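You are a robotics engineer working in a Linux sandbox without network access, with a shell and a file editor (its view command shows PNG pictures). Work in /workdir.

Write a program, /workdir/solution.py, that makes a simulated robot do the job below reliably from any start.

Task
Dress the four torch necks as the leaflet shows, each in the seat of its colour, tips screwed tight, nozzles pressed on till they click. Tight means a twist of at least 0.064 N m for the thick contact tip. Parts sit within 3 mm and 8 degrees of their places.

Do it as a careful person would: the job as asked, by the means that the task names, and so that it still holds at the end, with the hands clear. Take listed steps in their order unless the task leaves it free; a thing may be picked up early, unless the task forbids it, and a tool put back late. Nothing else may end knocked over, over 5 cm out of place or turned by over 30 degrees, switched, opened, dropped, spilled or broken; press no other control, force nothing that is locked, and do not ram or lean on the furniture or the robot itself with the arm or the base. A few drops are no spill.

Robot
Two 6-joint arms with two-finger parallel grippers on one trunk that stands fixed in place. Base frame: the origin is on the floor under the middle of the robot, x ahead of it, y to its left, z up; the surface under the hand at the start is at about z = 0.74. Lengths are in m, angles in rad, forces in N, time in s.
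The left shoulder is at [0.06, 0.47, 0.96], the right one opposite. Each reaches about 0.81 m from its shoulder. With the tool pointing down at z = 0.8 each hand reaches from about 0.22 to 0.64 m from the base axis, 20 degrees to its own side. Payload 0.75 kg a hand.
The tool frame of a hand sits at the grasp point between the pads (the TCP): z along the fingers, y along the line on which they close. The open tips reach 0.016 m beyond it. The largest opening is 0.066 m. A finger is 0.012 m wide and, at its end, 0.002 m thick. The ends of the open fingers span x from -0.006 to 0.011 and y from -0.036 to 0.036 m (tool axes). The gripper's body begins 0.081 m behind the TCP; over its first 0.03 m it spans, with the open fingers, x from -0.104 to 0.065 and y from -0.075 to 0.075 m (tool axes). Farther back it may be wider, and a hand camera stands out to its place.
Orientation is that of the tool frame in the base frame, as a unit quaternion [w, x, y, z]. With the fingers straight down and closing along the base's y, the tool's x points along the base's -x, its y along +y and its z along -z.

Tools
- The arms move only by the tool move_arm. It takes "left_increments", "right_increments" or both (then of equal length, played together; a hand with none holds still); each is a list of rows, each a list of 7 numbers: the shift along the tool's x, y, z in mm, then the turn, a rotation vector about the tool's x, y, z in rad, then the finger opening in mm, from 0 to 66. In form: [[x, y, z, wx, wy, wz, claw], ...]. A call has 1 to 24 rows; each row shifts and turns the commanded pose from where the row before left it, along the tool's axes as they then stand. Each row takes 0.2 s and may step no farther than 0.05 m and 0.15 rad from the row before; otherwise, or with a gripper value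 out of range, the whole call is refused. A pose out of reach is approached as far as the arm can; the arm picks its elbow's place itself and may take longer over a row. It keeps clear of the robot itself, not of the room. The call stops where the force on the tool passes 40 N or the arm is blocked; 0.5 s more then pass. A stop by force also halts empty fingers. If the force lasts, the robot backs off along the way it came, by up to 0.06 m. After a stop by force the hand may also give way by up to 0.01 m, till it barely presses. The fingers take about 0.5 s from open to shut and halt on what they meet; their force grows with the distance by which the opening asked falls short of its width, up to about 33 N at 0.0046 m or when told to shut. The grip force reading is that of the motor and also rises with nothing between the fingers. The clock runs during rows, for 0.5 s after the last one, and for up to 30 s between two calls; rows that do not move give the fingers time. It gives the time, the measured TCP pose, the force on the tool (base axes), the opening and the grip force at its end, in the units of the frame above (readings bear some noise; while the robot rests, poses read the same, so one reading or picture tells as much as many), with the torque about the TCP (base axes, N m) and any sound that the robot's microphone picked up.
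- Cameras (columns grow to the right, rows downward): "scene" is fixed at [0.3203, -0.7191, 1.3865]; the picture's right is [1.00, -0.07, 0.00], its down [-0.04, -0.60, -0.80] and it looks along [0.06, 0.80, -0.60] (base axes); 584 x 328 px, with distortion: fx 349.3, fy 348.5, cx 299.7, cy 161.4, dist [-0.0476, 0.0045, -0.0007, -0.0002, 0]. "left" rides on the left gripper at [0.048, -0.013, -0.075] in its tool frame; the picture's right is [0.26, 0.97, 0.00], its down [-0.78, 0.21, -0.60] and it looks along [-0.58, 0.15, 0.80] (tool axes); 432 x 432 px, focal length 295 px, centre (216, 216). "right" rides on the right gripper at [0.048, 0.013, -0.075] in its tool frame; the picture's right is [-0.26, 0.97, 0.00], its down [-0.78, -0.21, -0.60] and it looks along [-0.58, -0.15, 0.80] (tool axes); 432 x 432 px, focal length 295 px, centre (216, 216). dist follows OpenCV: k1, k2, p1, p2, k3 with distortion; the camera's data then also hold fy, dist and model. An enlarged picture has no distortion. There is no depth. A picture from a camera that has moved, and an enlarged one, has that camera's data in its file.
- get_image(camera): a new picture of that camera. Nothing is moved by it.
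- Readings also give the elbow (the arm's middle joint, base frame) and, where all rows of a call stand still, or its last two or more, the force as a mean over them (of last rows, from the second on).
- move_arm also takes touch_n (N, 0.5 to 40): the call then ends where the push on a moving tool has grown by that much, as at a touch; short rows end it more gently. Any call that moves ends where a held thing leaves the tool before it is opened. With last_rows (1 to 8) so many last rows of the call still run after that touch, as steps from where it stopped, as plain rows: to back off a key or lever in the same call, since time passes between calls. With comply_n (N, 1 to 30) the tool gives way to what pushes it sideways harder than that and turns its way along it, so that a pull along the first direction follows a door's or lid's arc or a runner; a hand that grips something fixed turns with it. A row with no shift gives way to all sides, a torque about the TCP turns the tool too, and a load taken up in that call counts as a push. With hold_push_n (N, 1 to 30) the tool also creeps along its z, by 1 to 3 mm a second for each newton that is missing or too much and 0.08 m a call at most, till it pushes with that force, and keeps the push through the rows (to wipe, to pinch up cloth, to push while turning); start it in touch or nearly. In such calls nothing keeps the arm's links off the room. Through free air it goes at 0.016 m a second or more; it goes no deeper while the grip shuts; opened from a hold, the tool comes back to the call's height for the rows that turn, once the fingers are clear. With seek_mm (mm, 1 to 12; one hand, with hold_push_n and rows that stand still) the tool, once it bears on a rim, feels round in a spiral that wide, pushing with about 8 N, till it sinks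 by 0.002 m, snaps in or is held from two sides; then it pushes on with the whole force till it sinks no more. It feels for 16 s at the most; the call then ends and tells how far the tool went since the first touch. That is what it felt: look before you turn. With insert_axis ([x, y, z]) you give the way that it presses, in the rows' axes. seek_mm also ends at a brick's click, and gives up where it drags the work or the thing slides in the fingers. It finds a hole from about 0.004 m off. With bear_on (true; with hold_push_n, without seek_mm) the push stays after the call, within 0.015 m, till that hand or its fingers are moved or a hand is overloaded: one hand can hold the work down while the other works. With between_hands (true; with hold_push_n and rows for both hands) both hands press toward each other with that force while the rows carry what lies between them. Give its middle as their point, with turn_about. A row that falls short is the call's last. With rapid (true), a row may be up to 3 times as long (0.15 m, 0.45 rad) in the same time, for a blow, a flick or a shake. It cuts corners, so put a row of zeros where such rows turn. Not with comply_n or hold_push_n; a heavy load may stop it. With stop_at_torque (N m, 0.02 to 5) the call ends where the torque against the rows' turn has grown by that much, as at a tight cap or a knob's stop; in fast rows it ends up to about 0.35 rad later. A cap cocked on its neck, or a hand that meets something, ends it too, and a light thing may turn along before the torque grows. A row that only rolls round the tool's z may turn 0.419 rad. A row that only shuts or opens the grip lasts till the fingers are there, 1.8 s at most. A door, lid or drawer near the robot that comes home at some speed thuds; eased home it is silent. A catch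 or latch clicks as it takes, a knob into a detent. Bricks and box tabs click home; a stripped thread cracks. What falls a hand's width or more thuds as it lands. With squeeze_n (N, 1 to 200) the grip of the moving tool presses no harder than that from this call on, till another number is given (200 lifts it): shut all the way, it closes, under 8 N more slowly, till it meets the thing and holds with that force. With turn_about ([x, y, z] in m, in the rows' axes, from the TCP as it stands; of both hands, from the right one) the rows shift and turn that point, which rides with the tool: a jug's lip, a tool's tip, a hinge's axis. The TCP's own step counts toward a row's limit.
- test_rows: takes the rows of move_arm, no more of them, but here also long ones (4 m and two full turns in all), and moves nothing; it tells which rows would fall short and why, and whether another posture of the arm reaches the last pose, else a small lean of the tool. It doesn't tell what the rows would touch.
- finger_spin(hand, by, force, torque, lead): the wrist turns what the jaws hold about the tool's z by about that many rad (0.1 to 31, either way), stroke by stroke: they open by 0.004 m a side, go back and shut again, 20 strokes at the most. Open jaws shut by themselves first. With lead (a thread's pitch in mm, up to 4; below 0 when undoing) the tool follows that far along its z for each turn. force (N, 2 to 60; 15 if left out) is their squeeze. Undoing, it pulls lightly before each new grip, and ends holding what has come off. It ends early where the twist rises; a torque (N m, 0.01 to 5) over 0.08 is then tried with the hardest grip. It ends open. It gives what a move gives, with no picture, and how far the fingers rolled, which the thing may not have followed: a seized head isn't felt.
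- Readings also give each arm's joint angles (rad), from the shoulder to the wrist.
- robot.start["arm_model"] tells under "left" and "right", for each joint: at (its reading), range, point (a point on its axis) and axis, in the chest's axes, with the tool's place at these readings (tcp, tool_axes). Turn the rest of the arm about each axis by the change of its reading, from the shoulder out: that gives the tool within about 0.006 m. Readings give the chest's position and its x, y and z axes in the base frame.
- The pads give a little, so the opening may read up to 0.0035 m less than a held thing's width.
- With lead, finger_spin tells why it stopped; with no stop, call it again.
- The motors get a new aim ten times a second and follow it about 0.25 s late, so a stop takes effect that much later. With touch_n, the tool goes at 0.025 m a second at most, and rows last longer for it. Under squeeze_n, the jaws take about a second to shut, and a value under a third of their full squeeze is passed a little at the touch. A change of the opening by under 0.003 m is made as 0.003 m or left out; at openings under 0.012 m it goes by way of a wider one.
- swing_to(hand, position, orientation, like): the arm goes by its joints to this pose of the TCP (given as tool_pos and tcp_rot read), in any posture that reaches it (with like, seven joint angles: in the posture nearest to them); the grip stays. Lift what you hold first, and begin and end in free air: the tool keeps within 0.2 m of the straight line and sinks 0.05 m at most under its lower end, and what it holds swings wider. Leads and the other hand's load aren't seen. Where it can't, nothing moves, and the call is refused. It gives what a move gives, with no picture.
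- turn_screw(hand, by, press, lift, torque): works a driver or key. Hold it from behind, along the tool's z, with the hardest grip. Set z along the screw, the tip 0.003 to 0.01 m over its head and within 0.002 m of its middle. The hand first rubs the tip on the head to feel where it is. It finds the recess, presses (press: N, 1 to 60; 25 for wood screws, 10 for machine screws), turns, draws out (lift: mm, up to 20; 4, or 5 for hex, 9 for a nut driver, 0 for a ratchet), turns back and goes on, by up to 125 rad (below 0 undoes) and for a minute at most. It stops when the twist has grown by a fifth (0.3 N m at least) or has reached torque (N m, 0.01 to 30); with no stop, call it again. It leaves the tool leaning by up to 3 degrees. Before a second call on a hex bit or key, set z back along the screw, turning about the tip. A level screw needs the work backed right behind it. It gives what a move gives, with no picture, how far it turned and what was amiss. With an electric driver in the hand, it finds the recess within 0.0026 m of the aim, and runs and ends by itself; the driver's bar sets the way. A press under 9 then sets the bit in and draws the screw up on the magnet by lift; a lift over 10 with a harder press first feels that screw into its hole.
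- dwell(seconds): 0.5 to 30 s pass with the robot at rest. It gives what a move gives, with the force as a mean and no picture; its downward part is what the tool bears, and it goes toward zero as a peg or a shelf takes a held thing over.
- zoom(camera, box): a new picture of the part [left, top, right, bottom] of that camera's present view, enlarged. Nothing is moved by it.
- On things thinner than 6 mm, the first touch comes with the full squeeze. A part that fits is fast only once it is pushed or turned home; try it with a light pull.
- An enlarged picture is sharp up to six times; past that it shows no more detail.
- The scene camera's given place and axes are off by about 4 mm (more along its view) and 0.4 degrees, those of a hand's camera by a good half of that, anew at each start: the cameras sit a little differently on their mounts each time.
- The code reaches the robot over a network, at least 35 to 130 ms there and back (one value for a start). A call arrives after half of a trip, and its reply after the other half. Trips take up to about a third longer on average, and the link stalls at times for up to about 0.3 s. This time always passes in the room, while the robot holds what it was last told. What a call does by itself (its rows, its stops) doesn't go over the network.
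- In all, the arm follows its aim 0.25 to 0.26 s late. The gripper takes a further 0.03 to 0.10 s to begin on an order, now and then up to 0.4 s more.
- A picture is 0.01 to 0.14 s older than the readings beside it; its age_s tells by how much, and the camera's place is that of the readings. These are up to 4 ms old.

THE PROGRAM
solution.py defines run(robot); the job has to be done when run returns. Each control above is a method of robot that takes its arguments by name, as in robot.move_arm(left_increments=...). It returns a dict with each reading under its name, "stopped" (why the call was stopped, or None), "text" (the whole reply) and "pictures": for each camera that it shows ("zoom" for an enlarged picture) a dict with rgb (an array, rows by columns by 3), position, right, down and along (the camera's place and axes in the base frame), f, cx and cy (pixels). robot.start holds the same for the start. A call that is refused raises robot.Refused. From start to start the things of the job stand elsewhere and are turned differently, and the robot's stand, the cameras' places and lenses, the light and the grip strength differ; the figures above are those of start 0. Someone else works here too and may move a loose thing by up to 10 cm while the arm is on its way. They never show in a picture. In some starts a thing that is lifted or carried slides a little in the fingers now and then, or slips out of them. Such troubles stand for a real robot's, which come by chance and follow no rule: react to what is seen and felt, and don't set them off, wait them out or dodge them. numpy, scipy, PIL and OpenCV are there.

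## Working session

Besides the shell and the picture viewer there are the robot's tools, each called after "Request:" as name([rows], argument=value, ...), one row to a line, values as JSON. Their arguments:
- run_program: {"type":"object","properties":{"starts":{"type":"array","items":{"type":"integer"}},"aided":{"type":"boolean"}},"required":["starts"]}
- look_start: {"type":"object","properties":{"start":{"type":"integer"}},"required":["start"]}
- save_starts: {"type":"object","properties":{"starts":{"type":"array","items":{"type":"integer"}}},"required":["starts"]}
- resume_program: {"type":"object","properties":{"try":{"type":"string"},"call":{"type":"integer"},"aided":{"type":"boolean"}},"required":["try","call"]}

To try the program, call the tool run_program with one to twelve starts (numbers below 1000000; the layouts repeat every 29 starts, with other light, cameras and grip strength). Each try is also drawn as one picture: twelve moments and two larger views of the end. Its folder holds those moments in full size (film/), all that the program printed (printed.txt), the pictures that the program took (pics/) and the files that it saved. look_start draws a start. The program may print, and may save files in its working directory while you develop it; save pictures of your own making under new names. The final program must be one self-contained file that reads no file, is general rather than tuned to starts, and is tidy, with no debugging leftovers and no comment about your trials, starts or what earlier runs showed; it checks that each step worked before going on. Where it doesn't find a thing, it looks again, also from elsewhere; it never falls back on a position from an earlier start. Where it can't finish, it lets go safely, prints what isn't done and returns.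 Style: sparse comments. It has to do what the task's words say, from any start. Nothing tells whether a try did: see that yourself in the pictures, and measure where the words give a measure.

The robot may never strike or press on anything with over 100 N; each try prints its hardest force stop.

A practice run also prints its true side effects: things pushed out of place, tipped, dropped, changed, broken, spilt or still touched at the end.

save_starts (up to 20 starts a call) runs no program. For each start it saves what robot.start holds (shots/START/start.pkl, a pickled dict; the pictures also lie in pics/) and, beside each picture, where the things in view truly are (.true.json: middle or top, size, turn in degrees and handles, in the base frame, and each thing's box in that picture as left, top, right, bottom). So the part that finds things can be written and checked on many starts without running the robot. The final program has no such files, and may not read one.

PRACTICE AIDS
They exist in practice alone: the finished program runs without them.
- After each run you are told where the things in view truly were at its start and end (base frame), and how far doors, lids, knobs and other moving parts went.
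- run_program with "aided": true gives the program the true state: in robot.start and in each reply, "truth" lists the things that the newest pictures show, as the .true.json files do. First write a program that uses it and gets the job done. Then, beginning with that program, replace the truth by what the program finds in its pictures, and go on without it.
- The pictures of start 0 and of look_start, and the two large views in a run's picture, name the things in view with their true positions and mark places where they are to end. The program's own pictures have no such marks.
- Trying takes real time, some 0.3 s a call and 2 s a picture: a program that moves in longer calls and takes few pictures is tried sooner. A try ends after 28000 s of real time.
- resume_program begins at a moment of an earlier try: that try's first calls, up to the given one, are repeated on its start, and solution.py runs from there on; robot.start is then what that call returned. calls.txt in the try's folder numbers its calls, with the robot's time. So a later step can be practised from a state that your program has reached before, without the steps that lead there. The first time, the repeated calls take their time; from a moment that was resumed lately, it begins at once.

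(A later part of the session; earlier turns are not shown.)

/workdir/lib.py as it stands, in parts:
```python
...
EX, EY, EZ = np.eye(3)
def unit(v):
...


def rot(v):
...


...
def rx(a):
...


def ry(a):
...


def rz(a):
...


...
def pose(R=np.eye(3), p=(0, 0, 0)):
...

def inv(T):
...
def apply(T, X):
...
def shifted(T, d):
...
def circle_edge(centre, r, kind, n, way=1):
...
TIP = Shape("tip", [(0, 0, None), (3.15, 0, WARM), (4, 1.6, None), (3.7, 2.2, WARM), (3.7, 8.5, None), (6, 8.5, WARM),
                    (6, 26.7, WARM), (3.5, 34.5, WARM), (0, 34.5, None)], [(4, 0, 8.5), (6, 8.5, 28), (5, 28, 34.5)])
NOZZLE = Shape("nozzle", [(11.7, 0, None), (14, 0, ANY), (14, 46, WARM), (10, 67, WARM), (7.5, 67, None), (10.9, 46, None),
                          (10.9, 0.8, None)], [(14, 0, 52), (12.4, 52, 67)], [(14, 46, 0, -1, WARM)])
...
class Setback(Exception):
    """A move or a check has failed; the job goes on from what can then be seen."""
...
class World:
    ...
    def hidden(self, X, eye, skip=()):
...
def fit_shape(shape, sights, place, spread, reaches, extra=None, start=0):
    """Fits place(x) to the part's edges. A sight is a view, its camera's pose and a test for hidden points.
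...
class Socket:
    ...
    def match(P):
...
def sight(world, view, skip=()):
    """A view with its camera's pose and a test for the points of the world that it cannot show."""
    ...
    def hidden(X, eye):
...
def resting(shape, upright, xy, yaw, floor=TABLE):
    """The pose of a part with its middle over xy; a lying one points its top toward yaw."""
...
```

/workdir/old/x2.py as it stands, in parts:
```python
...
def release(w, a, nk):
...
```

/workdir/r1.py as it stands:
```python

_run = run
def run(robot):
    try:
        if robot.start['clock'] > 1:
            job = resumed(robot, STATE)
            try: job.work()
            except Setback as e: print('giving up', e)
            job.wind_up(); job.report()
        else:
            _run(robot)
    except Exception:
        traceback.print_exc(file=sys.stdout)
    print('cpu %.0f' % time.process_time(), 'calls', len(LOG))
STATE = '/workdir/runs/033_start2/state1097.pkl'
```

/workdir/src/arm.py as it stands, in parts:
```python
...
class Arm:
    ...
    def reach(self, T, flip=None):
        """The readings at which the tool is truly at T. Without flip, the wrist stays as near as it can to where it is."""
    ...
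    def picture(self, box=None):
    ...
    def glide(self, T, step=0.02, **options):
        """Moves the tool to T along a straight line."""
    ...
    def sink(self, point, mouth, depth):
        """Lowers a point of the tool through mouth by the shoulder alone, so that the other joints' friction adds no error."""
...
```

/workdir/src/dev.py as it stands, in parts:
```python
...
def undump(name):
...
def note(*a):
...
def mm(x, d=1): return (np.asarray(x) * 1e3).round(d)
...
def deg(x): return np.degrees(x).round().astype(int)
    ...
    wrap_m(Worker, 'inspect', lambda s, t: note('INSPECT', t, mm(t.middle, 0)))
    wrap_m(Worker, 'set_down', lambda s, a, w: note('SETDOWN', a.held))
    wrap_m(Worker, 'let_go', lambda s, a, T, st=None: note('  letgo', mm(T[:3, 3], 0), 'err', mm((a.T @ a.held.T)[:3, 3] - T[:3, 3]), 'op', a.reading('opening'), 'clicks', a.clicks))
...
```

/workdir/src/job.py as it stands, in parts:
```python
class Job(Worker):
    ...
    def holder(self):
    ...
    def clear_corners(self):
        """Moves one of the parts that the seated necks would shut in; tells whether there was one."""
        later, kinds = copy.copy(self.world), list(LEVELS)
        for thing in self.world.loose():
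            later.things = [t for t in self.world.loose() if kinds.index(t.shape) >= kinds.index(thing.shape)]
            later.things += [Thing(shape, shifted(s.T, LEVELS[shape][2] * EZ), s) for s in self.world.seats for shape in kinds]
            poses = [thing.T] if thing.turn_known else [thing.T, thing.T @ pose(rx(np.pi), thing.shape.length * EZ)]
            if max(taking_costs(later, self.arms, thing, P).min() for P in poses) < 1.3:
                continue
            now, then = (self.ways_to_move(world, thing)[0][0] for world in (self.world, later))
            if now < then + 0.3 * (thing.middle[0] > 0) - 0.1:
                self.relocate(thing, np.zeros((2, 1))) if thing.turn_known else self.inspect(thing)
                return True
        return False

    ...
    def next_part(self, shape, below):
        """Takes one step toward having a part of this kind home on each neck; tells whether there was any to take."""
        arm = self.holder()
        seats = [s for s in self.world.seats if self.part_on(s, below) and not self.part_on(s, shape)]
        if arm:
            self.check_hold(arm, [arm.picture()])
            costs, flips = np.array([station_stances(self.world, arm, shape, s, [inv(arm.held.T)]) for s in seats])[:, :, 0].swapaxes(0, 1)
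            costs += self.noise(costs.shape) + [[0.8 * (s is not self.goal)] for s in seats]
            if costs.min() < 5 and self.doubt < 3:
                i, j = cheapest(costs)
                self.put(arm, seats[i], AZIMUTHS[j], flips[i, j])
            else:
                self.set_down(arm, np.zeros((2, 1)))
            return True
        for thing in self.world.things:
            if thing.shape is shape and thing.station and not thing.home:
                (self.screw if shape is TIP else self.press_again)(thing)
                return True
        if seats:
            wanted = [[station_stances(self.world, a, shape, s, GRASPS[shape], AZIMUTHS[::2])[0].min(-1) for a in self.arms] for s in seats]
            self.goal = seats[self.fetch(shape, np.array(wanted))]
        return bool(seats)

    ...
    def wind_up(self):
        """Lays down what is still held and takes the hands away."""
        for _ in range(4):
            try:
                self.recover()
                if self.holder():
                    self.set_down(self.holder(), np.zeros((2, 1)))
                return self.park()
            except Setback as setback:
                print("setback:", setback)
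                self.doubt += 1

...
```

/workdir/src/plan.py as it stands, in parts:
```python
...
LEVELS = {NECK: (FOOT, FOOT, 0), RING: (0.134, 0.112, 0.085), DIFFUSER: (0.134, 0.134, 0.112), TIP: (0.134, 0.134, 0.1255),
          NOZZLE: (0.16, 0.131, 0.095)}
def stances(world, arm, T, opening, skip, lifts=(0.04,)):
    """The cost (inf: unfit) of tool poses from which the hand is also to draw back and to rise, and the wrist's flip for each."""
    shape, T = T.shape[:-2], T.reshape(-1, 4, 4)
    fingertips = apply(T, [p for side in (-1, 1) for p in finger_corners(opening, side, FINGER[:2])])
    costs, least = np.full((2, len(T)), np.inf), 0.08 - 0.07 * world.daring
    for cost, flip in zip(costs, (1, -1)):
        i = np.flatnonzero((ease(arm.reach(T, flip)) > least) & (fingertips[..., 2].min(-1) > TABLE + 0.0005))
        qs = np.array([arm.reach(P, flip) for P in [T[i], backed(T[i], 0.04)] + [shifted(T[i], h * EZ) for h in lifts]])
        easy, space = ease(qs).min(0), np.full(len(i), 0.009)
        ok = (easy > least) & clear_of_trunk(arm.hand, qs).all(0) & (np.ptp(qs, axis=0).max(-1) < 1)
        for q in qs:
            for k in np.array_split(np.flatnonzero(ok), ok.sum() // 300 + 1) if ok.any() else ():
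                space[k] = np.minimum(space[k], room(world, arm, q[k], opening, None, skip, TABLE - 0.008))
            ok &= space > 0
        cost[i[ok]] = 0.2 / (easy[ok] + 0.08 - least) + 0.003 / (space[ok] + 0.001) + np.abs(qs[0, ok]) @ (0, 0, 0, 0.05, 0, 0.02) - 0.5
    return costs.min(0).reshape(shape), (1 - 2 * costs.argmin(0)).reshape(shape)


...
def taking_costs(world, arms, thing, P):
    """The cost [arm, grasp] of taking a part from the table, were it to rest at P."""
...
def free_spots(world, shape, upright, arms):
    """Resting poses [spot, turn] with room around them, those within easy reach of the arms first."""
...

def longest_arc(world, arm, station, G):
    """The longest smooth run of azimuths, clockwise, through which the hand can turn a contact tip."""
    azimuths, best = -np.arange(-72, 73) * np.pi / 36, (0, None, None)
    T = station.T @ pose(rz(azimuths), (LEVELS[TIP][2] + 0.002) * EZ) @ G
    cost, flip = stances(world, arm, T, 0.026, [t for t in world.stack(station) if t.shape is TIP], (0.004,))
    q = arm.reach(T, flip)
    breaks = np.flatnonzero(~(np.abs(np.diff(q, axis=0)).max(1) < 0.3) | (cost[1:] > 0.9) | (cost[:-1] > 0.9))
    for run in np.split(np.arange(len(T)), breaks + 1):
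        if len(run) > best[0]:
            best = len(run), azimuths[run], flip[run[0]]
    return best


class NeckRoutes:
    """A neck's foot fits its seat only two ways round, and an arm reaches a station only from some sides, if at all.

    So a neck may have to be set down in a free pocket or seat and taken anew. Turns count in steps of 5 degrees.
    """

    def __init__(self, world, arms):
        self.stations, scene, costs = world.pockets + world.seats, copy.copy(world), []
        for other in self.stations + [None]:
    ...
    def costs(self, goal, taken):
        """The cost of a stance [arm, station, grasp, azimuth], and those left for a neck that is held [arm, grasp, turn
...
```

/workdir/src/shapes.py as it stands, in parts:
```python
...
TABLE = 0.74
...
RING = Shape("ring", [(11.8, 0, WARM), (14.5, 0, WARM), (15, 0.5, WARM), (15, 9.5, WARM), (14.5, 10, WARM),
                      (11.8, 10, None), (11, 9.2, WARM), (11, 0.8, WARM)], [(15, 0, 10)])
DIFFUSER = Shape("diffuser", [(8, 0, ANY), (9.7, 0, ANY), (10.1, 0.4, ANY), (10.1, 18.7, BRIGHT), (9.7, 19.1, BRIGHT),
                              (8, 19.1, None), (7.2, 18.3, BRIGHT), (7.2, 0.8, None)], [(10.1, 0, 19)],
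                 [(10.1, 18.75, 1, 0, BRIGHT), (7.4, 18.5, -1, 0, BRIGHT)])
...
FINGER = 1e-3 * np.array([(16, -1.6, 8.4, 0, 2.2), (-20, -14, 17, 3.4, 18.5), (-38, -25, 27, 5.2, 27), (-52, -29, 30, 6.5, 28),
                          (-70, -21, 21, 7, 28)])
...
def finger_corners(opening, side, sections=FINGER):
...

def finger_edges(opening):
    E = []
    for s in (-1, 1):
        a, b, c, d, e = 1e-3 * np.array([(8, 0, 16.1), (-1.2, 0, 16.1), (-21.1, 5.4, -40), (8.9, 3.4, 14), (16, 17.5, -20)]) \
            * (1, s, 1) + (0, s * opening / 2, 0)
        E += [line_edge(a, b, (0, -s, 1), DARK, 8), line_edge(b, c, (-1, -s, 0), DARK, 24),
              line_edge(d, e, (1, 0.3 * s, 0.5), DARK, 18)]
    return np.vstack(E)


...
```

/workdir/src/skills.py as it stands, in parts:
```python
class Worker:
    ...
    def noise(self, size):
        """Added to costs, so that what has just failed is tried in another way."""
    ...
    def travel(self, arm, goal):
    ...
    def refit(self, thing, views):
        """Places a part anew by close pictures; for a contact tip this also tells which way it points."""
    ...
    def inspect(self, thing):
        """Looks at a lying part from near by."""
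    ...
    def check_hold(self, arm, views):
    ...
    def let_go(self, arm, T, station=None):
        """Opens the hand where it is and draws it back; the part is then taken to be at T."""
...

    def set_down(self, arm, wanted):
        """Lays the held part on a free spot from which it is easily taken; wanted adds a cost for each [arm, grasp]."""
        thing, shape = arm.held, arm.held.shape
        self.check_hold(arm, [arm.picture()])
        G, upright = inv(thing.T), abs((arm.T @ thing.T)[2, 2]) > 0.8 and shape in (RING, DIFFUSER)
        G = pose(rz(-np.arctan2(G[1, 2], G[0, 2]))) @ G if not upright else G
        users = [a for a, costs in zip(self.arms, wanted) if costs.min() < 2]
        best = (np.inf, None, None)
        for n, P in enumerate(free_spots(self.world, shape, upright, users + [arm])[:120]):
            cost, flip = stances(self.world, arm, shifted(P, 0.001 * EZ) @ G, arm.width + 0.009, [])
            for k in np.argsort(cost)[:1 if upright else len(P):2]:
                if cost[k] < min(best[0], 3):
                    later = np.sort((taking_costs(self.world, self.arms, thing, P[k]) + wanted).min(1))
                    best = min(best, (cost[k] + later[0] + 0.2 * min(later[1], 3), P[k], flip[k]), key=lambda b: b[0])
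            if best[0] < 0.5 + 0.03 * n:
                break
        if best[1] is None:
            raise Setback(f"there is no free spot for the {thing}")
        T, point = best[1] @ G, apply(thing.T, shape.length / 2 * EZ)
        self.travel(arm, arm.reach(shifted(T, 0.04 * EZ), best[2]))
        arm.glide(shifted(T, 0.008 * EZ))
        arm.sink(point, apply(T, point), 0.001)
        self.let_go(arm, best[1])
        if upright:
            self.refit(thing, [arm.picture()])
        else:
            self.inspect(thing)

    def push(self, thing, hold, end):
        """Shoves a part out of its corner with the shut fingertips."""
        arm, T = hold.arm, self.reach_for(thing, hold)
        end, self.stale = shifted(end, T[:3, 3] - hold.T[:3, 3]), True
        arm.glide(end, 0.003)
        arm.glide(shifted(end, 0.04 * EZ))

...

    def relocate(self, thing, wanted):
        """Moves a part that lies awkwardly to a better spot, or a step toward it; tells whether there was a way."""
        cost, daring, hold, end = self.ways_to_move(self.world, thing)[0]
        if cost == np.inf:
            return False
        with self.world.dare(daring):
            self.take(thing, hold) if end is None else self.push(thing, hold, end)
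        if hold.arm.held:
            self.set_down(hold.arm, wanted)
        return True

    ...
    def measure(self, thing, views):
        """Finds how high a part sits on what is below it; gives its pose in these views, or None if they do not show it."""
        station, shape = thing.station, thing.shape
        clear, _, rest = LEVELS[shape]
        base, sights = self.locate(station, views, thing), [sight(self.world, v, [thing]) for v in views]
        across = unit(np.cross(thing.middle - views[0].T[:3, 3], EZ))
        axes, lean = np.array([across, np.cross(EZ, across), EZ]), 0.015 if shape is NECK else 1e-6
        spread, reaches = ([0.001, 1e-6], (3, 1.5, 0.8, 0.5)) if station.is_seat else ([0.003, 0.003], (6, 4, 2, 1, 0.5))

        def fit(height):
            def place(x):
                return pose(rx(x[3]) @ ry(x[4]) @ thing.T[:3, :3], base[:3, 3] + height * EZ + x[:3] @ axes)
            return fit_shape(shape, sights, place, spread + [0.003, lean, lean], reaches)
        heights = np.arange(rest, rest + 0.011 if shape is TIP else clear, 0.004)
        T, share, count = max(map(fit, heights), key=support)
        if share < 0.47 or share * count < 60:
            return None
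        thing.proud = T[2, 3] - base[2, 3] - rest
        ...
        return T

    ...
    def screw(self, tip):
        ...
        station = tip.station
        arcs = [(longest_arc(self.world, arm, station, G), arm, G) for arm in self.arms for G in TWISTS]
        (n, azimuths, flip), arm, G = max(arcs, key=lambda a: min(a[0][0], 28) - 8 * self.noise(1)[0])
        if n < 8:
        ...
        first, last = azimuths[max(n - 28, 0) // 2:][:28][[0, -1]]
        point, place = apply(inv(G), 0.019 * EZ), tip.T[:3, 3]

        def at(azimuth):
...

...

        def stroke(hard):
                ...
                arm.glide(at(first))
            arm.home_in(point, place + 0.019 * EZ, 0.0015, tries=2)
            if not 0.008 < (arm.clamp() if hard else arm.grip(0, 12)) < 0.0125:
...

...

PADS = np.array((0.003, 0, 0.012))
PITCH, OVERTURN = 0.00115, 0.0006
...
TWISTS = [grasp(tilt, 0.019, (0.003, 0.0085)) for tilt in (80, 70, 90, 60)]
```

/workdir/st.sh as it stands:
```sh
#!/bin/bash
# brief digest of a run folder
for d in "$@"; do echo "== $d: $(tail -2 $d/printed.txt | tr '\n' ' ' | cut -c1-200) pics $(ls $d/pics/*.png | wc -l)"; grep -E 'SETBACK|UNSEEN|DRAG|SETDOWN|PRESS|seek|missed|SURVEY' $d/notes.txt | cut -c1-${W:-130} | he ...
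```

```bash
cd /workdir && python - <<'E'
s=open('src/skills.py').read()
a=s.index('    def set_down(self, arm, wanted):'); b=s.index('    def push(self, thing, hold, end):')
s=s[:a]+'''    def find_spot(self, arm, upright, wanted):
        """A resting pose for the held part from which it is easily taken, the tool's pose for letting go and the wrist's flip."""
        thing, opening = arm.held, arm.width + 0.009
        users = [a for a, costs in zip(self.arms, wanted) if costs.min() < 2]
        spots, best = free_spots(self.world, thing.shape, upright, users + [arm])[:120], (np.inf,)
        for lean in (np.pi, 0.9, 0.5):
            G = release(thing, upright, opening, lean)
            for n, P in enumerate(spots):
                cost, flip = stances(self.world, arm, shifted(P, 0.001 * EZ) @ G, opening, [])
                for k in np.argsort(cost)[:1 if upright else len(P):2]:
                    if cost[k] < min(best[0], 3):
                        later = np.sort((taking_costs(self.world, self.arms, thing, P[k]) + wanted).min(1))
                        option = cost[k] + min(later[0], 9) + 0.2 * min(later[1], 3), P[k], P[k] @ G, flip[k]
                        best = min(best, option, key=lambda b: b[0])
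                if best[0] < 0.5 + 0.03 * n:
                    break
            if best[0] < np.inf:
                return best[1:]
        raise Setback(f"there is no free spot for the {thing}")

    def set_down(self, arm, wanted=np.zeros((2, 1))):
        """Lays the held part on the table; wanted adds a cost for each [arm, grasp] by which it may be taken again."""
        thing = arm.held
        self.check_hold(arm, [arm.picture()])
        upright = abs((arm.T @ thing.T)[2, 2]) > 0.8 and thing.shape in (RING, DIFFUSER)
        place, T, flip = self.find_spot(arm, upright, wanted)
        point = thing.middle
        self.travel(arm, arm.reach(shifted(T, 0.04 * EZ), flip))
        arm.glide(shifted(T, 0.008 * EZ))
        arm.sink(point, apply(T, point), 0.001)
        self.let_go(arm, place)
        if upright:
            self.refit(thing, [arm.picture()])
        else:
            self.inspect(thing)

'''+s[b:]
open('src/skills.py','w').write(s)
s=open('src/plan.py').read()
a=s.index('def longest_arc(')
s=s[:a]+'''def release(thing, upright, opening, lean):
    """The tool's pose in the frame of the resting part. Where it leans farther than lean, it is righted and the part tips down."""
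    G, P = inv(thing.T), resting(thing.shape, upright, (0, 0), 0)
    T = P @ pose(rz(0 if upright else -np.arctan2(G[1, 2], G[0, 2]))) @ G
    excess, pivot = max(np.arccos(-T[2, 2]) - lean, 0), apply(T, thing.middle)
    T = pose(rot(excess * unit(np.cross(EZ + 1e-6 * EX, T[:3, 2]))), pivot) @ shifted(T, -pivot)
    lowest = apply(T, np.vstack([apply(thing.T, thing.shape.shell), fingertips(opening)]))[:, 2].min()
    return inv(P) @ shifted(T, max(TABLE - lowest, 0) * EZ)


'''+s[a:]
s=s.replace('''    fingertips = apply(T, [p for side in (-1, 1) for p in finger_corners(opening, side, FINGER[:2])])
''','''    lowest = apply(T, fingertips(opening))[..., 2].min(-1)
''').replace("(fingertips[..., 2].min(-1) > TABLE + 0.0005)","(lowest > TABLE + 0.0005)")
open('src/plan.py','w').write(s)
s=open('src/shapes.py').read()
s=s.replace('''def finger_edges(opening):''','''def fingertips(opening):
    return np.vstack([finger_corners(opening, side, FINGER[:2]) for side in (-1, 1)])


def finger_edges(opening):''')
open('src/shapes.py','w').write(s)
s=open('src/job.py').read()
s=s.replace("self.set_down(arm, np.zeros((2, 1)))","self.set_down(arm)").replace("self.set_down(self.holder(), np.zeros((2, 1)))","self.set_down(self.holder())")
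s=s.replace('''                self.relocate(thing, np.zeros((2, 1))) if thing.turn_known else self.inspect(thing)
''','''                (self.relocate if thing.turn_known else self.inspect)(thing)
''')
open('src/job.py','w').write(s)
s=open('src/skills.py').read()
s=s.replace("def set_down(self, arm, wanted=np.zeros((2, 1))):","def set_down(self, arm, wanted=ANY_GRASP):").replace("def relocate(self, thing, wanted):","def relocate(self, thing, wanted=ANY_GRASP):")
i=s.index('PADS = np.array'); consts=s[i:]; s=s[:i].rstrip()+'\n'
s='\n\n'+consts.rstrip()+'\nANY_GRASP = np.zeros((2, 1))\n'+s
open('src/skills.py','w').write(s)
s=open('src/dev.py').read()
s=s.replace("lambda s, a, w: note('SETDOWN', a.held)","lambda s, a, *w: note('SETDOWN', a.held)")
open('src/dev.py','w').write(s)
E
./mk r1.py; head -14 src/skills.py; cat > t69.py <<'E'
exec(open('off.py').read())
for f,hand in (('runs/041_start6/f0170_hand.pkl',1),('runs/041_start15/f0121_hand.pkl',1),('runs/041_start12/f1249_hand.pkl',1),('runs/041_start6/f0112_hand.pkl',0)):
    shape,T,views,world=undump(f); arm=views[0].arm
    st=sorted(glob.glob(os.path.dirname(f)+'/state*.pkl'))[0]; j=undump(st); j.world=world; j.arms[arm.hand=='right']=arm; arm.held.T=T
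    t=time.time(); P,W,flip=j.find_spot(arm,False,ANY_GRASP)
    Q=W@T; print(shape.name,'%.1fs'%(time.time()-t),'tilt',deg(np.arccos(-W[2,2])),'pitch',deg(np.arcsin(Q[2,2])),'mid',mm(apply(Q,shape.length/2*EZ)),mm(apply(P,shape.length/2*EZ)))
E
python t69.py
```

```text
PADS = np.array((0.003, 0, 0.012))
PITCH, OVERTURN = 0.00115, 0.0006
SEARCH = 1e-3 * np.array([(0, 0), (0, 0), (1.2, 0), (-1.2, 0), (0, 1.2), (0, -1.2)])
TWISTS = [grasp(tilt, 0.019, (0.003, 0.0085)) for tilt in (80, 70, 90, 60)]
ANY_GRASP = np.zeros((2, 1))


class Worker:
    """Moves one arm at a time, looks at things and handles them."""

    def __init__(self, robot):
        link = Link(robot)
tip 0.4s tilt 52 pitch -15 mid [-214.  -252.   749.3] [-214. -252.  746.]
nozzle 0.5s tilt 52 pitch 14 mid [-214.    28.   761.8] [-214.   28.  754.]
tip 0.1s tilt 5 pitch 0 mid [-174.  -192.   747.8] [-174. -192.  746.]
nozzle 0.4s tilt 0 pitch 0 mid [-174.  128.  754.] [-174.  128.  754.]
```

```bash
cd /workdir && W=150 N=14 ./st.sh runs/041_start{2,3,8,9,10,11,14,18} | grep -v "SURVEY\|SETDOWN" | cut -c1-170
```

```text
== runs/041_start2: All four necks are dressed. cpu 147 calls 1311  pics 223
#189 359   seek [  3.2  -0.8 -17.9] F [9.4, -19.9, 4.0]
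#602 1004   UNSEEN tip 0.28/178 proud 3.16 home False
#606 1009 !! SETBACK the tip on the red seat is hard to see < screw next_part persist work run
== runs/041_start3: All four necks are dressed. cpu 95 calls 1399  pics 231
#174 286   seek [  2.   -0.4 -18.2] F [-2.9, 2.9, 3.4]
#237 379   seek [  1.7  -1.6 -17.6] F [-10.5, 3.4, 8.1]
== runs/041_start8: All four necks are dressed. cpu 187 calls 1570  pics 274
#1183 2114 DRAG tip [-71. 282. 746.] left cost 1.8 tilt 41 az -45 op 0 skew 0.0 q [ -5  28 137  59 -31 127] from [-88. 279. 748.] to [-79. 305. 748.]
#1527 2762   UNSEEN nozzle 0.43/394 proud 0.0 home False
#1530 2767   UNSEEN nozzle 0.46/502 proud 0.0 home False
#1536 2775   UNSEEN nozzle 0.44/500 proud 0.75 home True
#1539 2780   UNSEEN nozzle 0.42/504 proud 0.75 home True
#1539 2780 !! SETBACK the nozzle is not where it was seen < lose confirm review persist work
== runs/041_start9: All four necks are dressed. cpu 395 calls 1404  pics 247
#293 566   seek [  1.7   0.7 -17.4] F [-10.5, -8.7, 10.8]
#1278 2502 DRAG nozzle [-55. -28. 754.] right cost 2.7 tilt 47 az 60 op 0 skew 0.0 q [ 20  33 117 -71 -28 -18] from [-48. -29. 770.] to [-63. -28. 747
#1304 2580 DRAG nozzle [-88. -25. 754.] right cost 2.5 tilt 26 az -75 op 0 skew 0.0 q [  47   53   69  -20   76 -107] from [-86.  13. 745.] to [-89. -
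#1390 2745   UNSEEN nozzle 0.45/504 proud 0.13 home True
== runs/041_start10: All four necks are dressed. cpu 247 calls 1550  pics 258
#69 129 DRAG nozzle [ 51. -83. 754.] left cost 4.0 tilt 41 az -75 op 0 skew 0.0 q [-32  51  74 -51  38  23] from [ 49. -53. 770.] to [ 92. -51. 747.]
#164 355 !! SETBACK the hand does not get to the tip < reach_for take relocate clear_corners persist
#324 583   seek [ -4.3   1.1 -19.8] F [4.4, -1.8, 2.6]
== runs/041_start11: All four necks are dressed. cpu 127 calls 1392  pics 251
#101 196 !! SETBACK the diffuser is not where it was seen < lose refit reach_for take relocate
#1171 2145 !! SETBACK the fingers have missed the tip < stroke screw next_part persist work
#1235 2290 !! SETBACK stopped in row 6 (right hand): the held thing left the tool; the commanded pose is now the measured one < send follow glide take
#1239 2295 !! SETBACK the nozzle is not where it was seen < lose refit reach_for take fetch
== runs/041_start14: All four necks are dressed. cpu 170 calls 1492  pics 257
#120 224 !! SETBACK stopped in row 6 (right hand): the held thing left the tool; the commanded pose is now the measured one < send follow glide take r
#125 261 !! SETBACK the diffuser is not where it was seen < lose refit reach_for take relocate
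#200 423 !! SETBACK the nozzle is not where it was seen < lose refit inspect clear_corners persist
#309 605   seek [  2.7  -1.8 -18.1] F [-4.2, 0.3, 7.4]
== runs/041_start18: All four necks are dressed. cpu 106 calls 1305  pics 228
```

```bash
cd /workdir && ls runs/041_start8/f15[23]*jpg; python mm.py a 2 0.8 runs/041_start8/f1527_confirm.jpg runs/041_start8/f1530_confirm.jpg runs/041_start8/f1536_confirm.jpg runs/041_start8/f1539_confirm.jpg; sed -n '/^#1520/,$p' runs/041_start8/notes.txt | cut -c1-140 | tail -32; grep "confirm nozzle" runs/041_start*/notes.txt | awk '{print $5}' | cut -d/ -f1 | sort | uniq -c | tr '\n' ' '
```

```text
runs/041_start8/f1527_confirm.jpg
runs/041_start8/f1527_locate.jpg
runs/041_start8/f1530_confirm.jpg
runs/041_start8/f1530_locate.jpg
runs/041_start8/f1533_confirm.jpg
runs/041_start8/f1533_locate.jpg
runs/041_start8/f1536_confirm.jpg
runs/041_start8/f1536_locate.jpg
runs/041_start8/f1539_confirm.jpg
runs/041_start8/f1539_locate.jpg
      1 0.50       2 0.51       1 0.52       2 0.56       1 0.60       1 0.62       4 0.64       4 0.69       3 0.70       5 0.71       2 0.72       2 0.73       3 0.74       3 0.75       2 0.76       8 0.77       1 0.78       1 0.79       5 0.80       3 0.81       4 0.82       3 0.83       1 0.84       6 0.85       3 0.86       1 0.87       1 0.88       2 0.89       1 0.91 
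```

View /workdir/v/a.jpg

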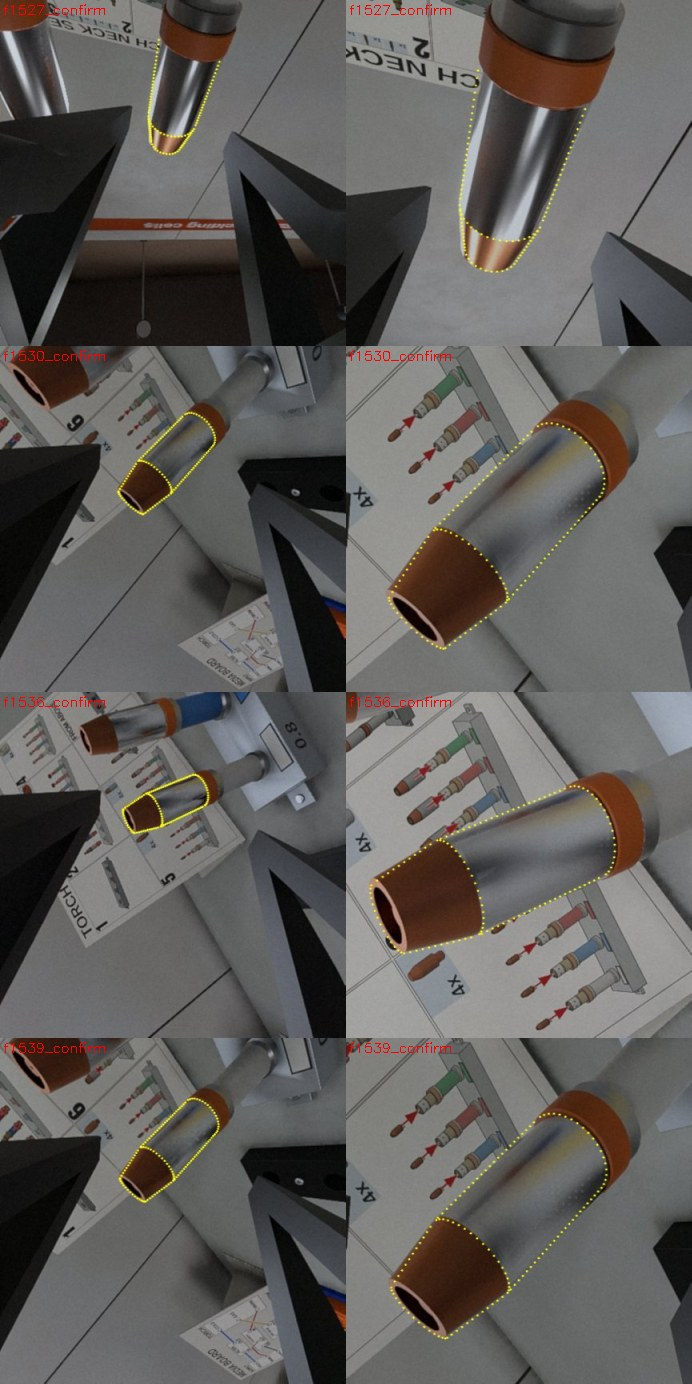

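```bash
cd /workdir && cat > t70.py <<'E'
exec(open('off.py').read())
import re
rows=[]
for d in ('runs/041_start8','runs/041_start9','runs/041_start18','runs/041_start2'):
  for l in open(d+'/notes.txt'):
    m=re.match(r'#(\d+) \d+ +(confirm|UNSEEN) nozzle (\S+)',l)
    if not m: continue
    shape,T,views,world=undump('%s/f%04d_confirm.pkl'%(d,int(m[1])))
    th=min([t for t in world.things if t.shape is NOZZLE],key=lambda t:np.linalg.norm(t.T[:2,3]-T[:2,3]))
    sights=[sight(world,v,[th]) for v in views]; out=[]
    for lean in (1e-6,0.015,0.03):
        def place(x): return pose(rx(x[3])@ry(x[4])@T[:3,:3],T[:3,3]+x[:3])
        P,s,c=fit_shape(shape,sights,place,[.001,.001,.003,lean,lean],(3,1.5,.8,.5))
        out.append('%.2f lean %.1f dz %.1f'%(s,np.degrees(np.arccos(P[2,2])),1e3*(P[2,3]-T[2,3])))
    print(d[9:],m[1],m[3],*out,sep=' | ')
E
python t70.py
```

```text
start8 | 1415 | 0.64/406 | 0.63 lean 0.0 dz -0.2 | 0.77 lean 1.7 dz -0.1 | 0.79 lean 1.8 dz -0.1
start8 | 1450 | 0.69/492 | 0.75 lean 0.0 dz -0.3 | 0.83 lean 1.4 dz -0.0 | 0.83 lean 1.5 dz -0.0
start8 | 1495 | 0.80/492 | 0.88 lean 0.0 dz -0.0 | 0.92 lean 0.5 dz 0.0 | 0.92 lean 0.6 dz 0.0
start8 | 1527 | 0.43/394 | 0.54 lean 0.0 dz 2.2 | 0.90 lean 2.5 dz 1.4 | 0.90 lean 2.6 dz 1.3
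start8 | 1530 | 0.46/502 | 0.49 lean 0.0 dz -0.9 | 0.90 lean 1.9 dz 0.1 | 0.90 lean 1.9 dz 0.1
start8 | 1533 | 0.56/498 | 0.54 lean 0.0 dz 0.1 | 0.73 lean 1.7 dz 0.1 | 0.72 lean 1.7 dz 0.1
start8 | 1536 | 0.44/500 | 0.52 lean 0.0 dz 0.2 | 0.79 lean 1.7 dz 0.1 | 0.79 lean 1.7 dz 0.1
start8 | 1539 | 0.42/504 | 0.53 lean 0.0 dz 0.1 | 0.91 lean 1.9 dz 0.2 | 0.91 lean 1.9 dz 0.2
start8 | 1556 | 0.60/441 | 0.62 lean 0.0 dz 0.4 | 0.78 lean 1.6 dz -0.1 | 0.78 lean 1.6 dz -0.1
start8 | 1559 | 0.56/442 | 0.61 lean 0.0 dz 0.1 | 0.89 lean 1.7 dz 0.1 | 0.89 lean 1.7 dz 0.1
start8 | 1562 | 0.81/504 | 0.80 lean 0.0 dz 0.2 | 0.84 lean 0.7 dz 0.3 | 0.84 lean 0.7 dz 0.3
start8 | 1565 | 0.89/415 | 0.89 lean 0.0 dz 0.0 | 0.90 lean 1.0 dz 0.1 | 0.90 lean 1.0 dz 0.2
start8 | 1569 | 0.83/502 | 0.87 lean 0.0 dz -0.2 | 0.89 lean 0.2 dz -0.3 | 0.89 lean 0.2 dz -0.3
start9 | 1214 | 0.77/496 | 0.80 lean 0.0 dz -0.3 | 0.82 lean 1.1 dz -0.2 | 0.83 lean 1.1 dz -0.2
start9 | 1249 | 0.75/496 | 0.80 lean 0.0 dz -0.3 | 0.89 lean 1.7 dz 0.2 | 0.90 lean 1.7 dz 0.2
start9 | 1278 | 0.76/408 | 0.78 lean 0.0 dz -0.2 | 0.88 lean 1.4 dz -0.3 | 0.88 lean 1.4 dz -0.3
start9 | 1387 | 0.62/496 | 0.64 lean 0.0 dz -0.0 | 0.98 lean 1.4 dz -0.1 | 0.98 lean 1.5 dz -0.1
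start9 | 1390 | 0.45/504 | 0.43 lean 0.0 dz 0.1 | 0.89 lean 2.0 dz 0.0 | 0.89 lean 2.0 dz 0.0
start9 | 1393 | 0.50/500 | 0.55 lean 0.0 dz -0.0 | 0.79 lean 1.9 dz -0.1 | 0.79 lean 1.9 dz -0.1
start9 | 1396 | 0.85/441 | 0.86 lean 0.0 dz -0.0 | 0.88 lean 0.7 dz 0.3 | 0.88 lean 0.8 dz 0.3
start9 | 1399 | 0.77/416 | 0.82 lean 0.0 dz 0.3 | 0.84 lean 1.7 dz 0.2 | 0.84 lean 2.0 dz 0.3
start9 | 1402 | 0.80/439 | 0.81 lean 0.0 dz 0.4 | 0.88 lean 1.0 dz 0.7 | 0.88 lean 1.0 dz 0.8
start18 | 1183 | 0.77/496 | 0.83 lean 0.0 dz -0.2 | 0.93 lean 1.7 dz 0.0 | 0.93 lean 1.8 dz 0.0
start18 | 1216 | 0.77/418 | 0.77 lean 0.0 dz -1.5 | 0.92 lean 1.6 dz -1.5 | 0.92 lean 1.7 dz -1.5
start18 | 1250 | 0.85/492 | 0.87 lean 0.0 dz -0.1 | 0.92 lean 0.8 dz 0.0 | 0.92 lean 0.8 dz 0.0
start18 | 1291 | 0.84/496 | 0.85 lean 0.0 dz -0.0 | 0.88 lean 0.3 dz 0.0 | 0.88 lean 0.3 dz 0.0
start18 | 1294 | 0.79/500 | 0.75 lean 0.0 dz 0.3 | 0.90 lean 0.7 dz 0.2 | 0.90 lean 0.7 dz 0.2
start18 | 1297 | 0.70/418 | 0.81 lean 0.0 dz 0.5 | 0.88 lean 0.9 dz 0.7 | 0.88 lean 0.9 dz 0.7
start18 | 1300 | 0.89/502 | 0.91 lean 0.0 dz 0.2 | 0.92 lean 0.1 dz 0.2 | 0.92 lean 0.1 dz 0.2
start18 | 1303 | 0.83/495 | 0.83 lean 0.0 dz 0.2 | 0.90 lean 1.3 dz 0.5 | 0.90 lean 1.3 dz 0.5
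start2 | 1192 | 0.83/414 | 0.83 lean 0.0 dz 0.2 | 0.88 lean 1.0 dz 0.4 | 0.88 lean 1.1 dz 0.4
start2 | 1227 | 0.76/492 | 0.90 lean 0.0 dz -0.1 | 0.92 lean 1.3 dz 0.1 | 0.91 lean 1.4 dz 0.1
start2 | 1261 | 0.86/500 | 0.86 lean 0.0 dz -0.1 | 0.86 lean 0.2 dz -0.1 | 0.86 lean 0.2 dz -0.1
start2 | 1296 | 0.73/430 | 0.68 lean 0.0 dz 0.3 | 0.84 lean 1.8 dz 0.4 | 0.83 lean 2.0 dz 0.5
start2 | 1300 | 0.71/420 | 0.71 lean 0.0 dz 0.1 | 0.73 lean 0.6 dz -0.2 | 0.72 lean 0.7 dz -0.2
start2 | 1303 | 0.71/416 | 0.74 lean 0.0 dz 0.4 | 0.78 lean 0.9 dz 0.4 | 0.78 lean 1.0 dz 0.4
start2 | 1307 | 0.78/504 | 0.77 lean 0.0 dz -0.0 | 0.81 lean 0.9 dz 0.2 | 0.81 lean 0.9 dz 0.2
start2 | 1310 | 0.82/504 | 0.80 lean 0.0 dz 0.2 | 0.85 lean 0.7 dz 0.4 | 0.85 lean 0.7 dz 0.4
```

```bash
cd /workdir && sed -i 's/0.015 if shape is NECK else 1e-6/0.015 if shape in (NECK, NOZZLE) else 1e-6/' src/skills.py && sed -n '/^#58[0-9]/,/^#640/p' runs/041_start2/notes.txt | cut -c1-130 | head -40; python mm.py a 1 1 runs/041_start2/f0602_confirm.jpg runs/041_start2/f0602_locate.jpg
```

```text
(no output)
```

View /workdir/v/a.jpg

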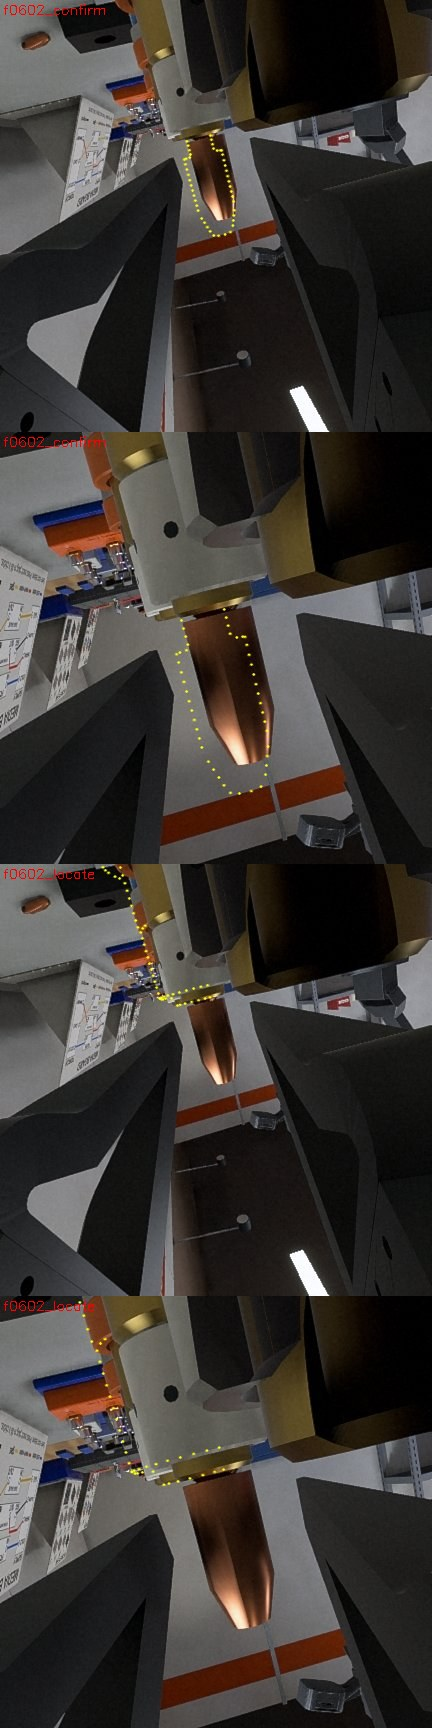

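```bash
cd /workdir && python - <<'E'
s=open('src/plan.py').read()
a=s.index('def longest_arc('); b=s.index('class NeckRoutes')
s=s[:a]+'''def best_arc(world, arm, station, G):
    """A smooth run of azimuths, clockwise, through which the hand can turn a contact tip: its worth, the run and the wrist's flip.

    It is to be long, and to start where no other neck blocks the camera's view.
    """
    azimuths, stack, arcs = -np.arange(-72, 73) * np.pi / 36, world.stack(station), []
    T = station.T @ pose(rz(azimuths), (LEVELS[TIP][2] + 0.002) * EZ) @ G
    cost, flip = stances(world, arm, T, 0.026, [t for t in stack if t.shape is TIP], (0.004,))
    steady = (np.abs(np.diff(arm.reach(T, flip), axis=0)).max(1) < 0.3) & (np.maximum(cost[1:], cost[:-1]) < 0.9)
    watched = apply(station.T, np.vstack([circle_edge(z * EZ, 0.011, 0, 8)[:, :3] for z in (0.112, 0.131)]))
    for run in np.split(np.arange(len(T)), np.flatnonzero(~steady) + 1):
        for i, k in enumerate(run[:-7]):
            blocked = world.hidden(watched, (T[k] @ arm.mount)[:3, 3], stack).mean()
            arc = azimuths[run[i:i + 28]]
            arcs.append((len(arc) - 20 * blocked - 0.001 * abs(2 * i + 28 - len(run)), arc, flip[k]))
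    return max(arcs, key=lambda arc: arc[0], default=(-np.inf, None, None))


'''+s[b:]
open('src/plan.py','w').write(s)
s=open('src/skills.py').read()
old=s[s.index('        arcs = [(longest_arc('):s.index('        point, place = apply(inv(G), 0.019')]
new='''        arcs = [(*best_arc(self.world, arm, station, G), arm, G) for arm in self.arms for G in TWISTS]
        _, azimuths, flip, arm, G = max(arcs, key=lambda arc: round(arc[0], 0) - 8 * self.noise(1)[0])
        if azimuths is None:
            raise Setback(f"there is no room to turn the tip on {station}")
        first, last = azimuths[[0, -1]]
'''
s=s.replace(old,new)
open('src/skills.py','w').write(s)
E
./mk r1.py; cat > t71.py <<'E'
exec(open('off.py').read())
import re
for d in sorted(glob.glob('runs/041_start*')):
  out=[]
  for l in open(d+'/notes.txt'):
    m=re.match(r'#(\d+) \d+ SCREW the (\w+)',l)
    if not m or not os.path.exists('%s/state%04d.pkl'%(d,int(m[1]))): continue
    j=undump('%s/state%04d.pkl'%(d,int(m[1]))); st=[s for s in j.world.seats if s.colour==m[2]][0]
    t=time.time(); arcs=[(*best_arc(j.world,a,st,G),a,k) for a in j.arms for k,G in enumerate(TWISTS)]
    w,az,f,a,k=max(arcs,key=lambda x:round(x[0],0)); out.append('%d%s%d %.1f/%d'%(j.world.seats.index(st),a.hand[0],k,w,len(az)))
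  print(d[9:],*out[:7],'%.1fs'%(time.time()-t))
E
python t71.py
```

```text
start10 1l1 25.0/25 3r0 25.0/25 2l0 15.0/15 0l0 26.0/26 0.2s
start11 1r1 23.0/23 3r1 26.0/26 2r1 17.0/17 0l0 17.0/17 0l0 17.0/17 0.2s
start12 3r0 28.0/28 3r0 28.0/28 1l1 21.0/21 2r0 12.0/12 0l0 28.0/28 0.3s
start14 3r0 27.0/27 0l1 27.0/27 1l1 14.0/14 2l0 13.0/13 0.2s
start15 2r0 12.0/12 1l1 21.0/21 3r0 27.0/27 0l0 28.0/28 0.2s
start17 0l0 26.0/26 1r1 22.0/22 2r1 23.0/23 2r1 23.0/23 2r1 23.0/23 2r1 23.0/23 2r1 23.0/23 0.2s
start18 0r1 20.0/20 3r1 27.0/27 2r1 17.0/17 1r0 16.0/16 0.2s
start2 2r1 18.0/18 2r1 18.0/18 1l1 23.0/23 3r0 25.0/25 0l0 26.0/26 0.3s
start3 3r0 27.0/27 2r2 12.0/12 0l0 28.0/28 1l0 14.0/14 0.2s
start6 0.2s
start8 3r0 26.0/26 0l0 25.0/25 2l0 13.0/13 1l0 16.0/16 0.2s
start9 2r1 24.0/24 1r2 17.0/17 0l0 17.0/17 3r1 26.0/26 0.2s
```

```bash
cd /workdir && awk -F'[# ]' '$2>=1140 && $2<=1200' runs/041_start11/notes.txt | cut -c1-130 | head -24; python t31.py runs/041_start11 1162 1175 | cut -c1-190; awk -F'[# ]' '$2>=148 && $2<=175' runs/041_start10/notes.txt | cut -c1-130;  python t31.py runs/041_start10 154 165 | cut -c1-190
```

```text
#1163 2127   locate target 0.82/256 [0.7 0.2 0.6]
#1163 2127   confirm tip 0.82/146 proud 1.22 home False
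#1171 2145 !! SETBACK the fingers have missed the tip < stroke screw next_part persist work
#1171 2145 RECOVER
#1173 2148 SCREW the white seat
#1180 2165   locate target 0.71/263 [ 1.   1.  -0.3]
#1180 2165   confirm tip 0.95/152 proud 1.06 home False
1164 2128.2 l n2 az -8 tilt 78 p -6.6 109.9 903.2 q -62 61 52 -88 -52 73 F -3.0 2.9 1.7 Mz  0.05 op 0.0264 0.1   
1165 2130.2 l n2 az -8 tilt 78 p -6.3 109.9 902.3 q -62 61 51 -88 -52 73 F -1.9 3.8 2.9 Mz  -0.07 op 0.0112 11.9  : 12 
1166 2134.9 l n21 az -89 tilt 82 p -0.5 114.2 901.5 q -35 62 49 84 -54 -68 F -9.5 5.8 2.8 Mz  0.11 op 0.0112 11.6   
1167 2136.0 l n2 az -89 tilt 83 p -0.1 114.1 901.2 q -35 62 49 83 -54 -67 F -5.1 2.7 2.6 Mz  0.0 op 0.0264 0.0  : 200 
1168 2141.2 l n23 az -7 tilt 78 p -7.9 108. 904.4 q -62 61 51 -89 -53 73 F -4.1 9.5 2.0 Mz  -0.1 op 0.0264 0.1   
1169 2142.1 l n2 az -7 tilt 78 p -5.5 110.1 903.5 q -62 61 51 -89 -53 74 F 1.8 -2.3 -0.4 Mz  -0.08 op 0.0264 0.2   
1170 2143.1 l n2 az -7 tilt 77 p -7. 111.9 897. q -62 61 52 -89 -52 74 F 4.5 -7.1 -1.5 Mz  0.06 op 0.0264 0.0   
1171 2145.0 l n2 az -7 tilt 77 p -7.4 112. 896.7 q -62 61 52 -89 -53 74 F -2.2 4.5 -0.2 Mz  -0.11 op 0.0133 10.1  : 12 
1172 2146.6 l n2 az -7 tilt 77 p -7.4 112. 896.7 q -62 61 52 -89 -53 74 F 0.8 -0.6 -0.6 Mz  -0.05 op 0.0254 0.1  : 200 
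1173 2148.1 l n5 az -7 tilt 77 p -51.2 118.1 903. q -65 55 64 -87 -56 68 F 4.3 -9.6 -3.2 Mz  -0.08 op 0.0254 0.0   
1174 2153.8 l n24 az -48 tilt 39 p -70.7 455.5 1064.3 q -18 -6 103 -24 50 19 F 5.1 -1.6 0.6 Mz  -0.01 op 0.0254 0.0   
1175 2155.9 l n8 az -32 tilt 2 p -248. 652.2 1051.5 q 0 -28 118 -1 88 1 F 4.2 0.1 1.6 Mz  -0.08 op 0.0254 0.1   
#148 317 INSPECT tip [-214. -112.  746.]
#150 320   table tip 0.94/105 [3.5 3.7 1.3]
#150 320 INSPECT tip [102. -36. 746.]
#152 338   table tip 0.56/105 [ 1.1  0.4 27.1]
#152 338   table tip 0.96/105 [ 0.1  0.3 27.9]
#152 338 TAKE tip [103. -36. 746.] left cost 0.6 tilt 38 az -71 op 18 skew 0.0 q [-30  61  57 -39  43  70]
#155 345   table tip 0.75/97 [ 0.  -1.4 -7.6]
#164 355 !! SETBACK the hand does not get to the tip < reach_for take relocate clear_corners persist
#164 355   width 10.7
#164 355 RECOVER
#166 358 TAKE tip [103. -37. 746.] left cost 0.7 tilt 33 az -52 op 22 skew 0.3 q [-34  58  60 -17  35  32]
#168 362   table tip 0.82/98 [ 0.5  0.8 -3.4]
#175 372   width 10.9
#175 372 SETDOWN tip
154 345.1 l n2 az -76 tilt 36 p 93.1 -13.6 791. q -28 53 66 -40 43 73 F -4.0 2.0 2.3 Mz  -0.01 op 0.0377 0.1   
156 346.6 l n2 az -76 tilt 36 p 93.1 -13.6 790.8 q -28 53 66 -40 43 73 F -2.9 1.9 2.1 Mz  -0.08 op 0.0257 0.0  : 200 
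157 348.1 l n4 az -76 tilt 36 p 100.2 -24.9 771.3 q -29 58 60 -39 43 71 F -8.1 4.5 2.5 Mz  0.0 op 0.0257 0.1   
158 349.1 l n2 az -76 tilt 36 p 100.1 -24.9 770.6 q -29 58 60 -39 43 70 F -6.4 4.2 2.8 Mz  -0.08 op 0.0257 0.2   
159 350.1 l n2 az -77 tilt 35 p 97.9 -28. 769.7 q -29 58 59 -39 44 70 F -7.6 4.3 1.3 Mz  -0.01 op 0.0257 0.2   
160 351.2 l n2 az -76 tilt 36 p 100.6 -28.8 772.4 q -29 59 59 -38 44 70 F -6.0 3.6 0.7 Mz  0.0 op 0.0257 0.0   
161 352.4 l n3 az -76 tilt 36 p 105.1 -31.7 759.6 q -29 61 56 -38 43 69 F -9.1 6.6 5.1 Mz  0.05 op 0.0257 0.0   
162 353.4 l n2 az -76 tilt 36 p 105.1 -31.7 759.5 q -29 61 56 -38 43 69 F 5.4 -0.3 3.6 Mz  -0.06 op 0.0257 0.1   
163 354.4 l n2 az -76 tilt 36 p 105.1 -31.6 759.5 q -29 61 56 -38 43 70 F 2.9 2.8 3.6 Mz  0.13 op 0.0257 0.1   
164 355.4 l n2 az -76 tilt 36 p 105. -31.6 759.5 q -29 61 56 -38 43 70 F 7.3 0.1 2.9 Mz  -0.01 op 0.0257 0.2   
165 356.6 l n2 az -76 tilt 35 p 101.3 -35. 759.9 q -30 61 57 -38 43 69 F 3.5 1.1 1.9 Mz  0.08 op 0.0377 0.6  : 200 
```

```bash
cd /workdir && sed -i 's/arm.home_in(point, place + 0.019 \* EZ, 0.0015, tries=2)/arm.home_in(point, place + 0.019 * EZ, 0.0015, tries=4)/' src/skills.py && ./mk r1.py && grep -c "tries=4" solution.py
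```

```text
1
```

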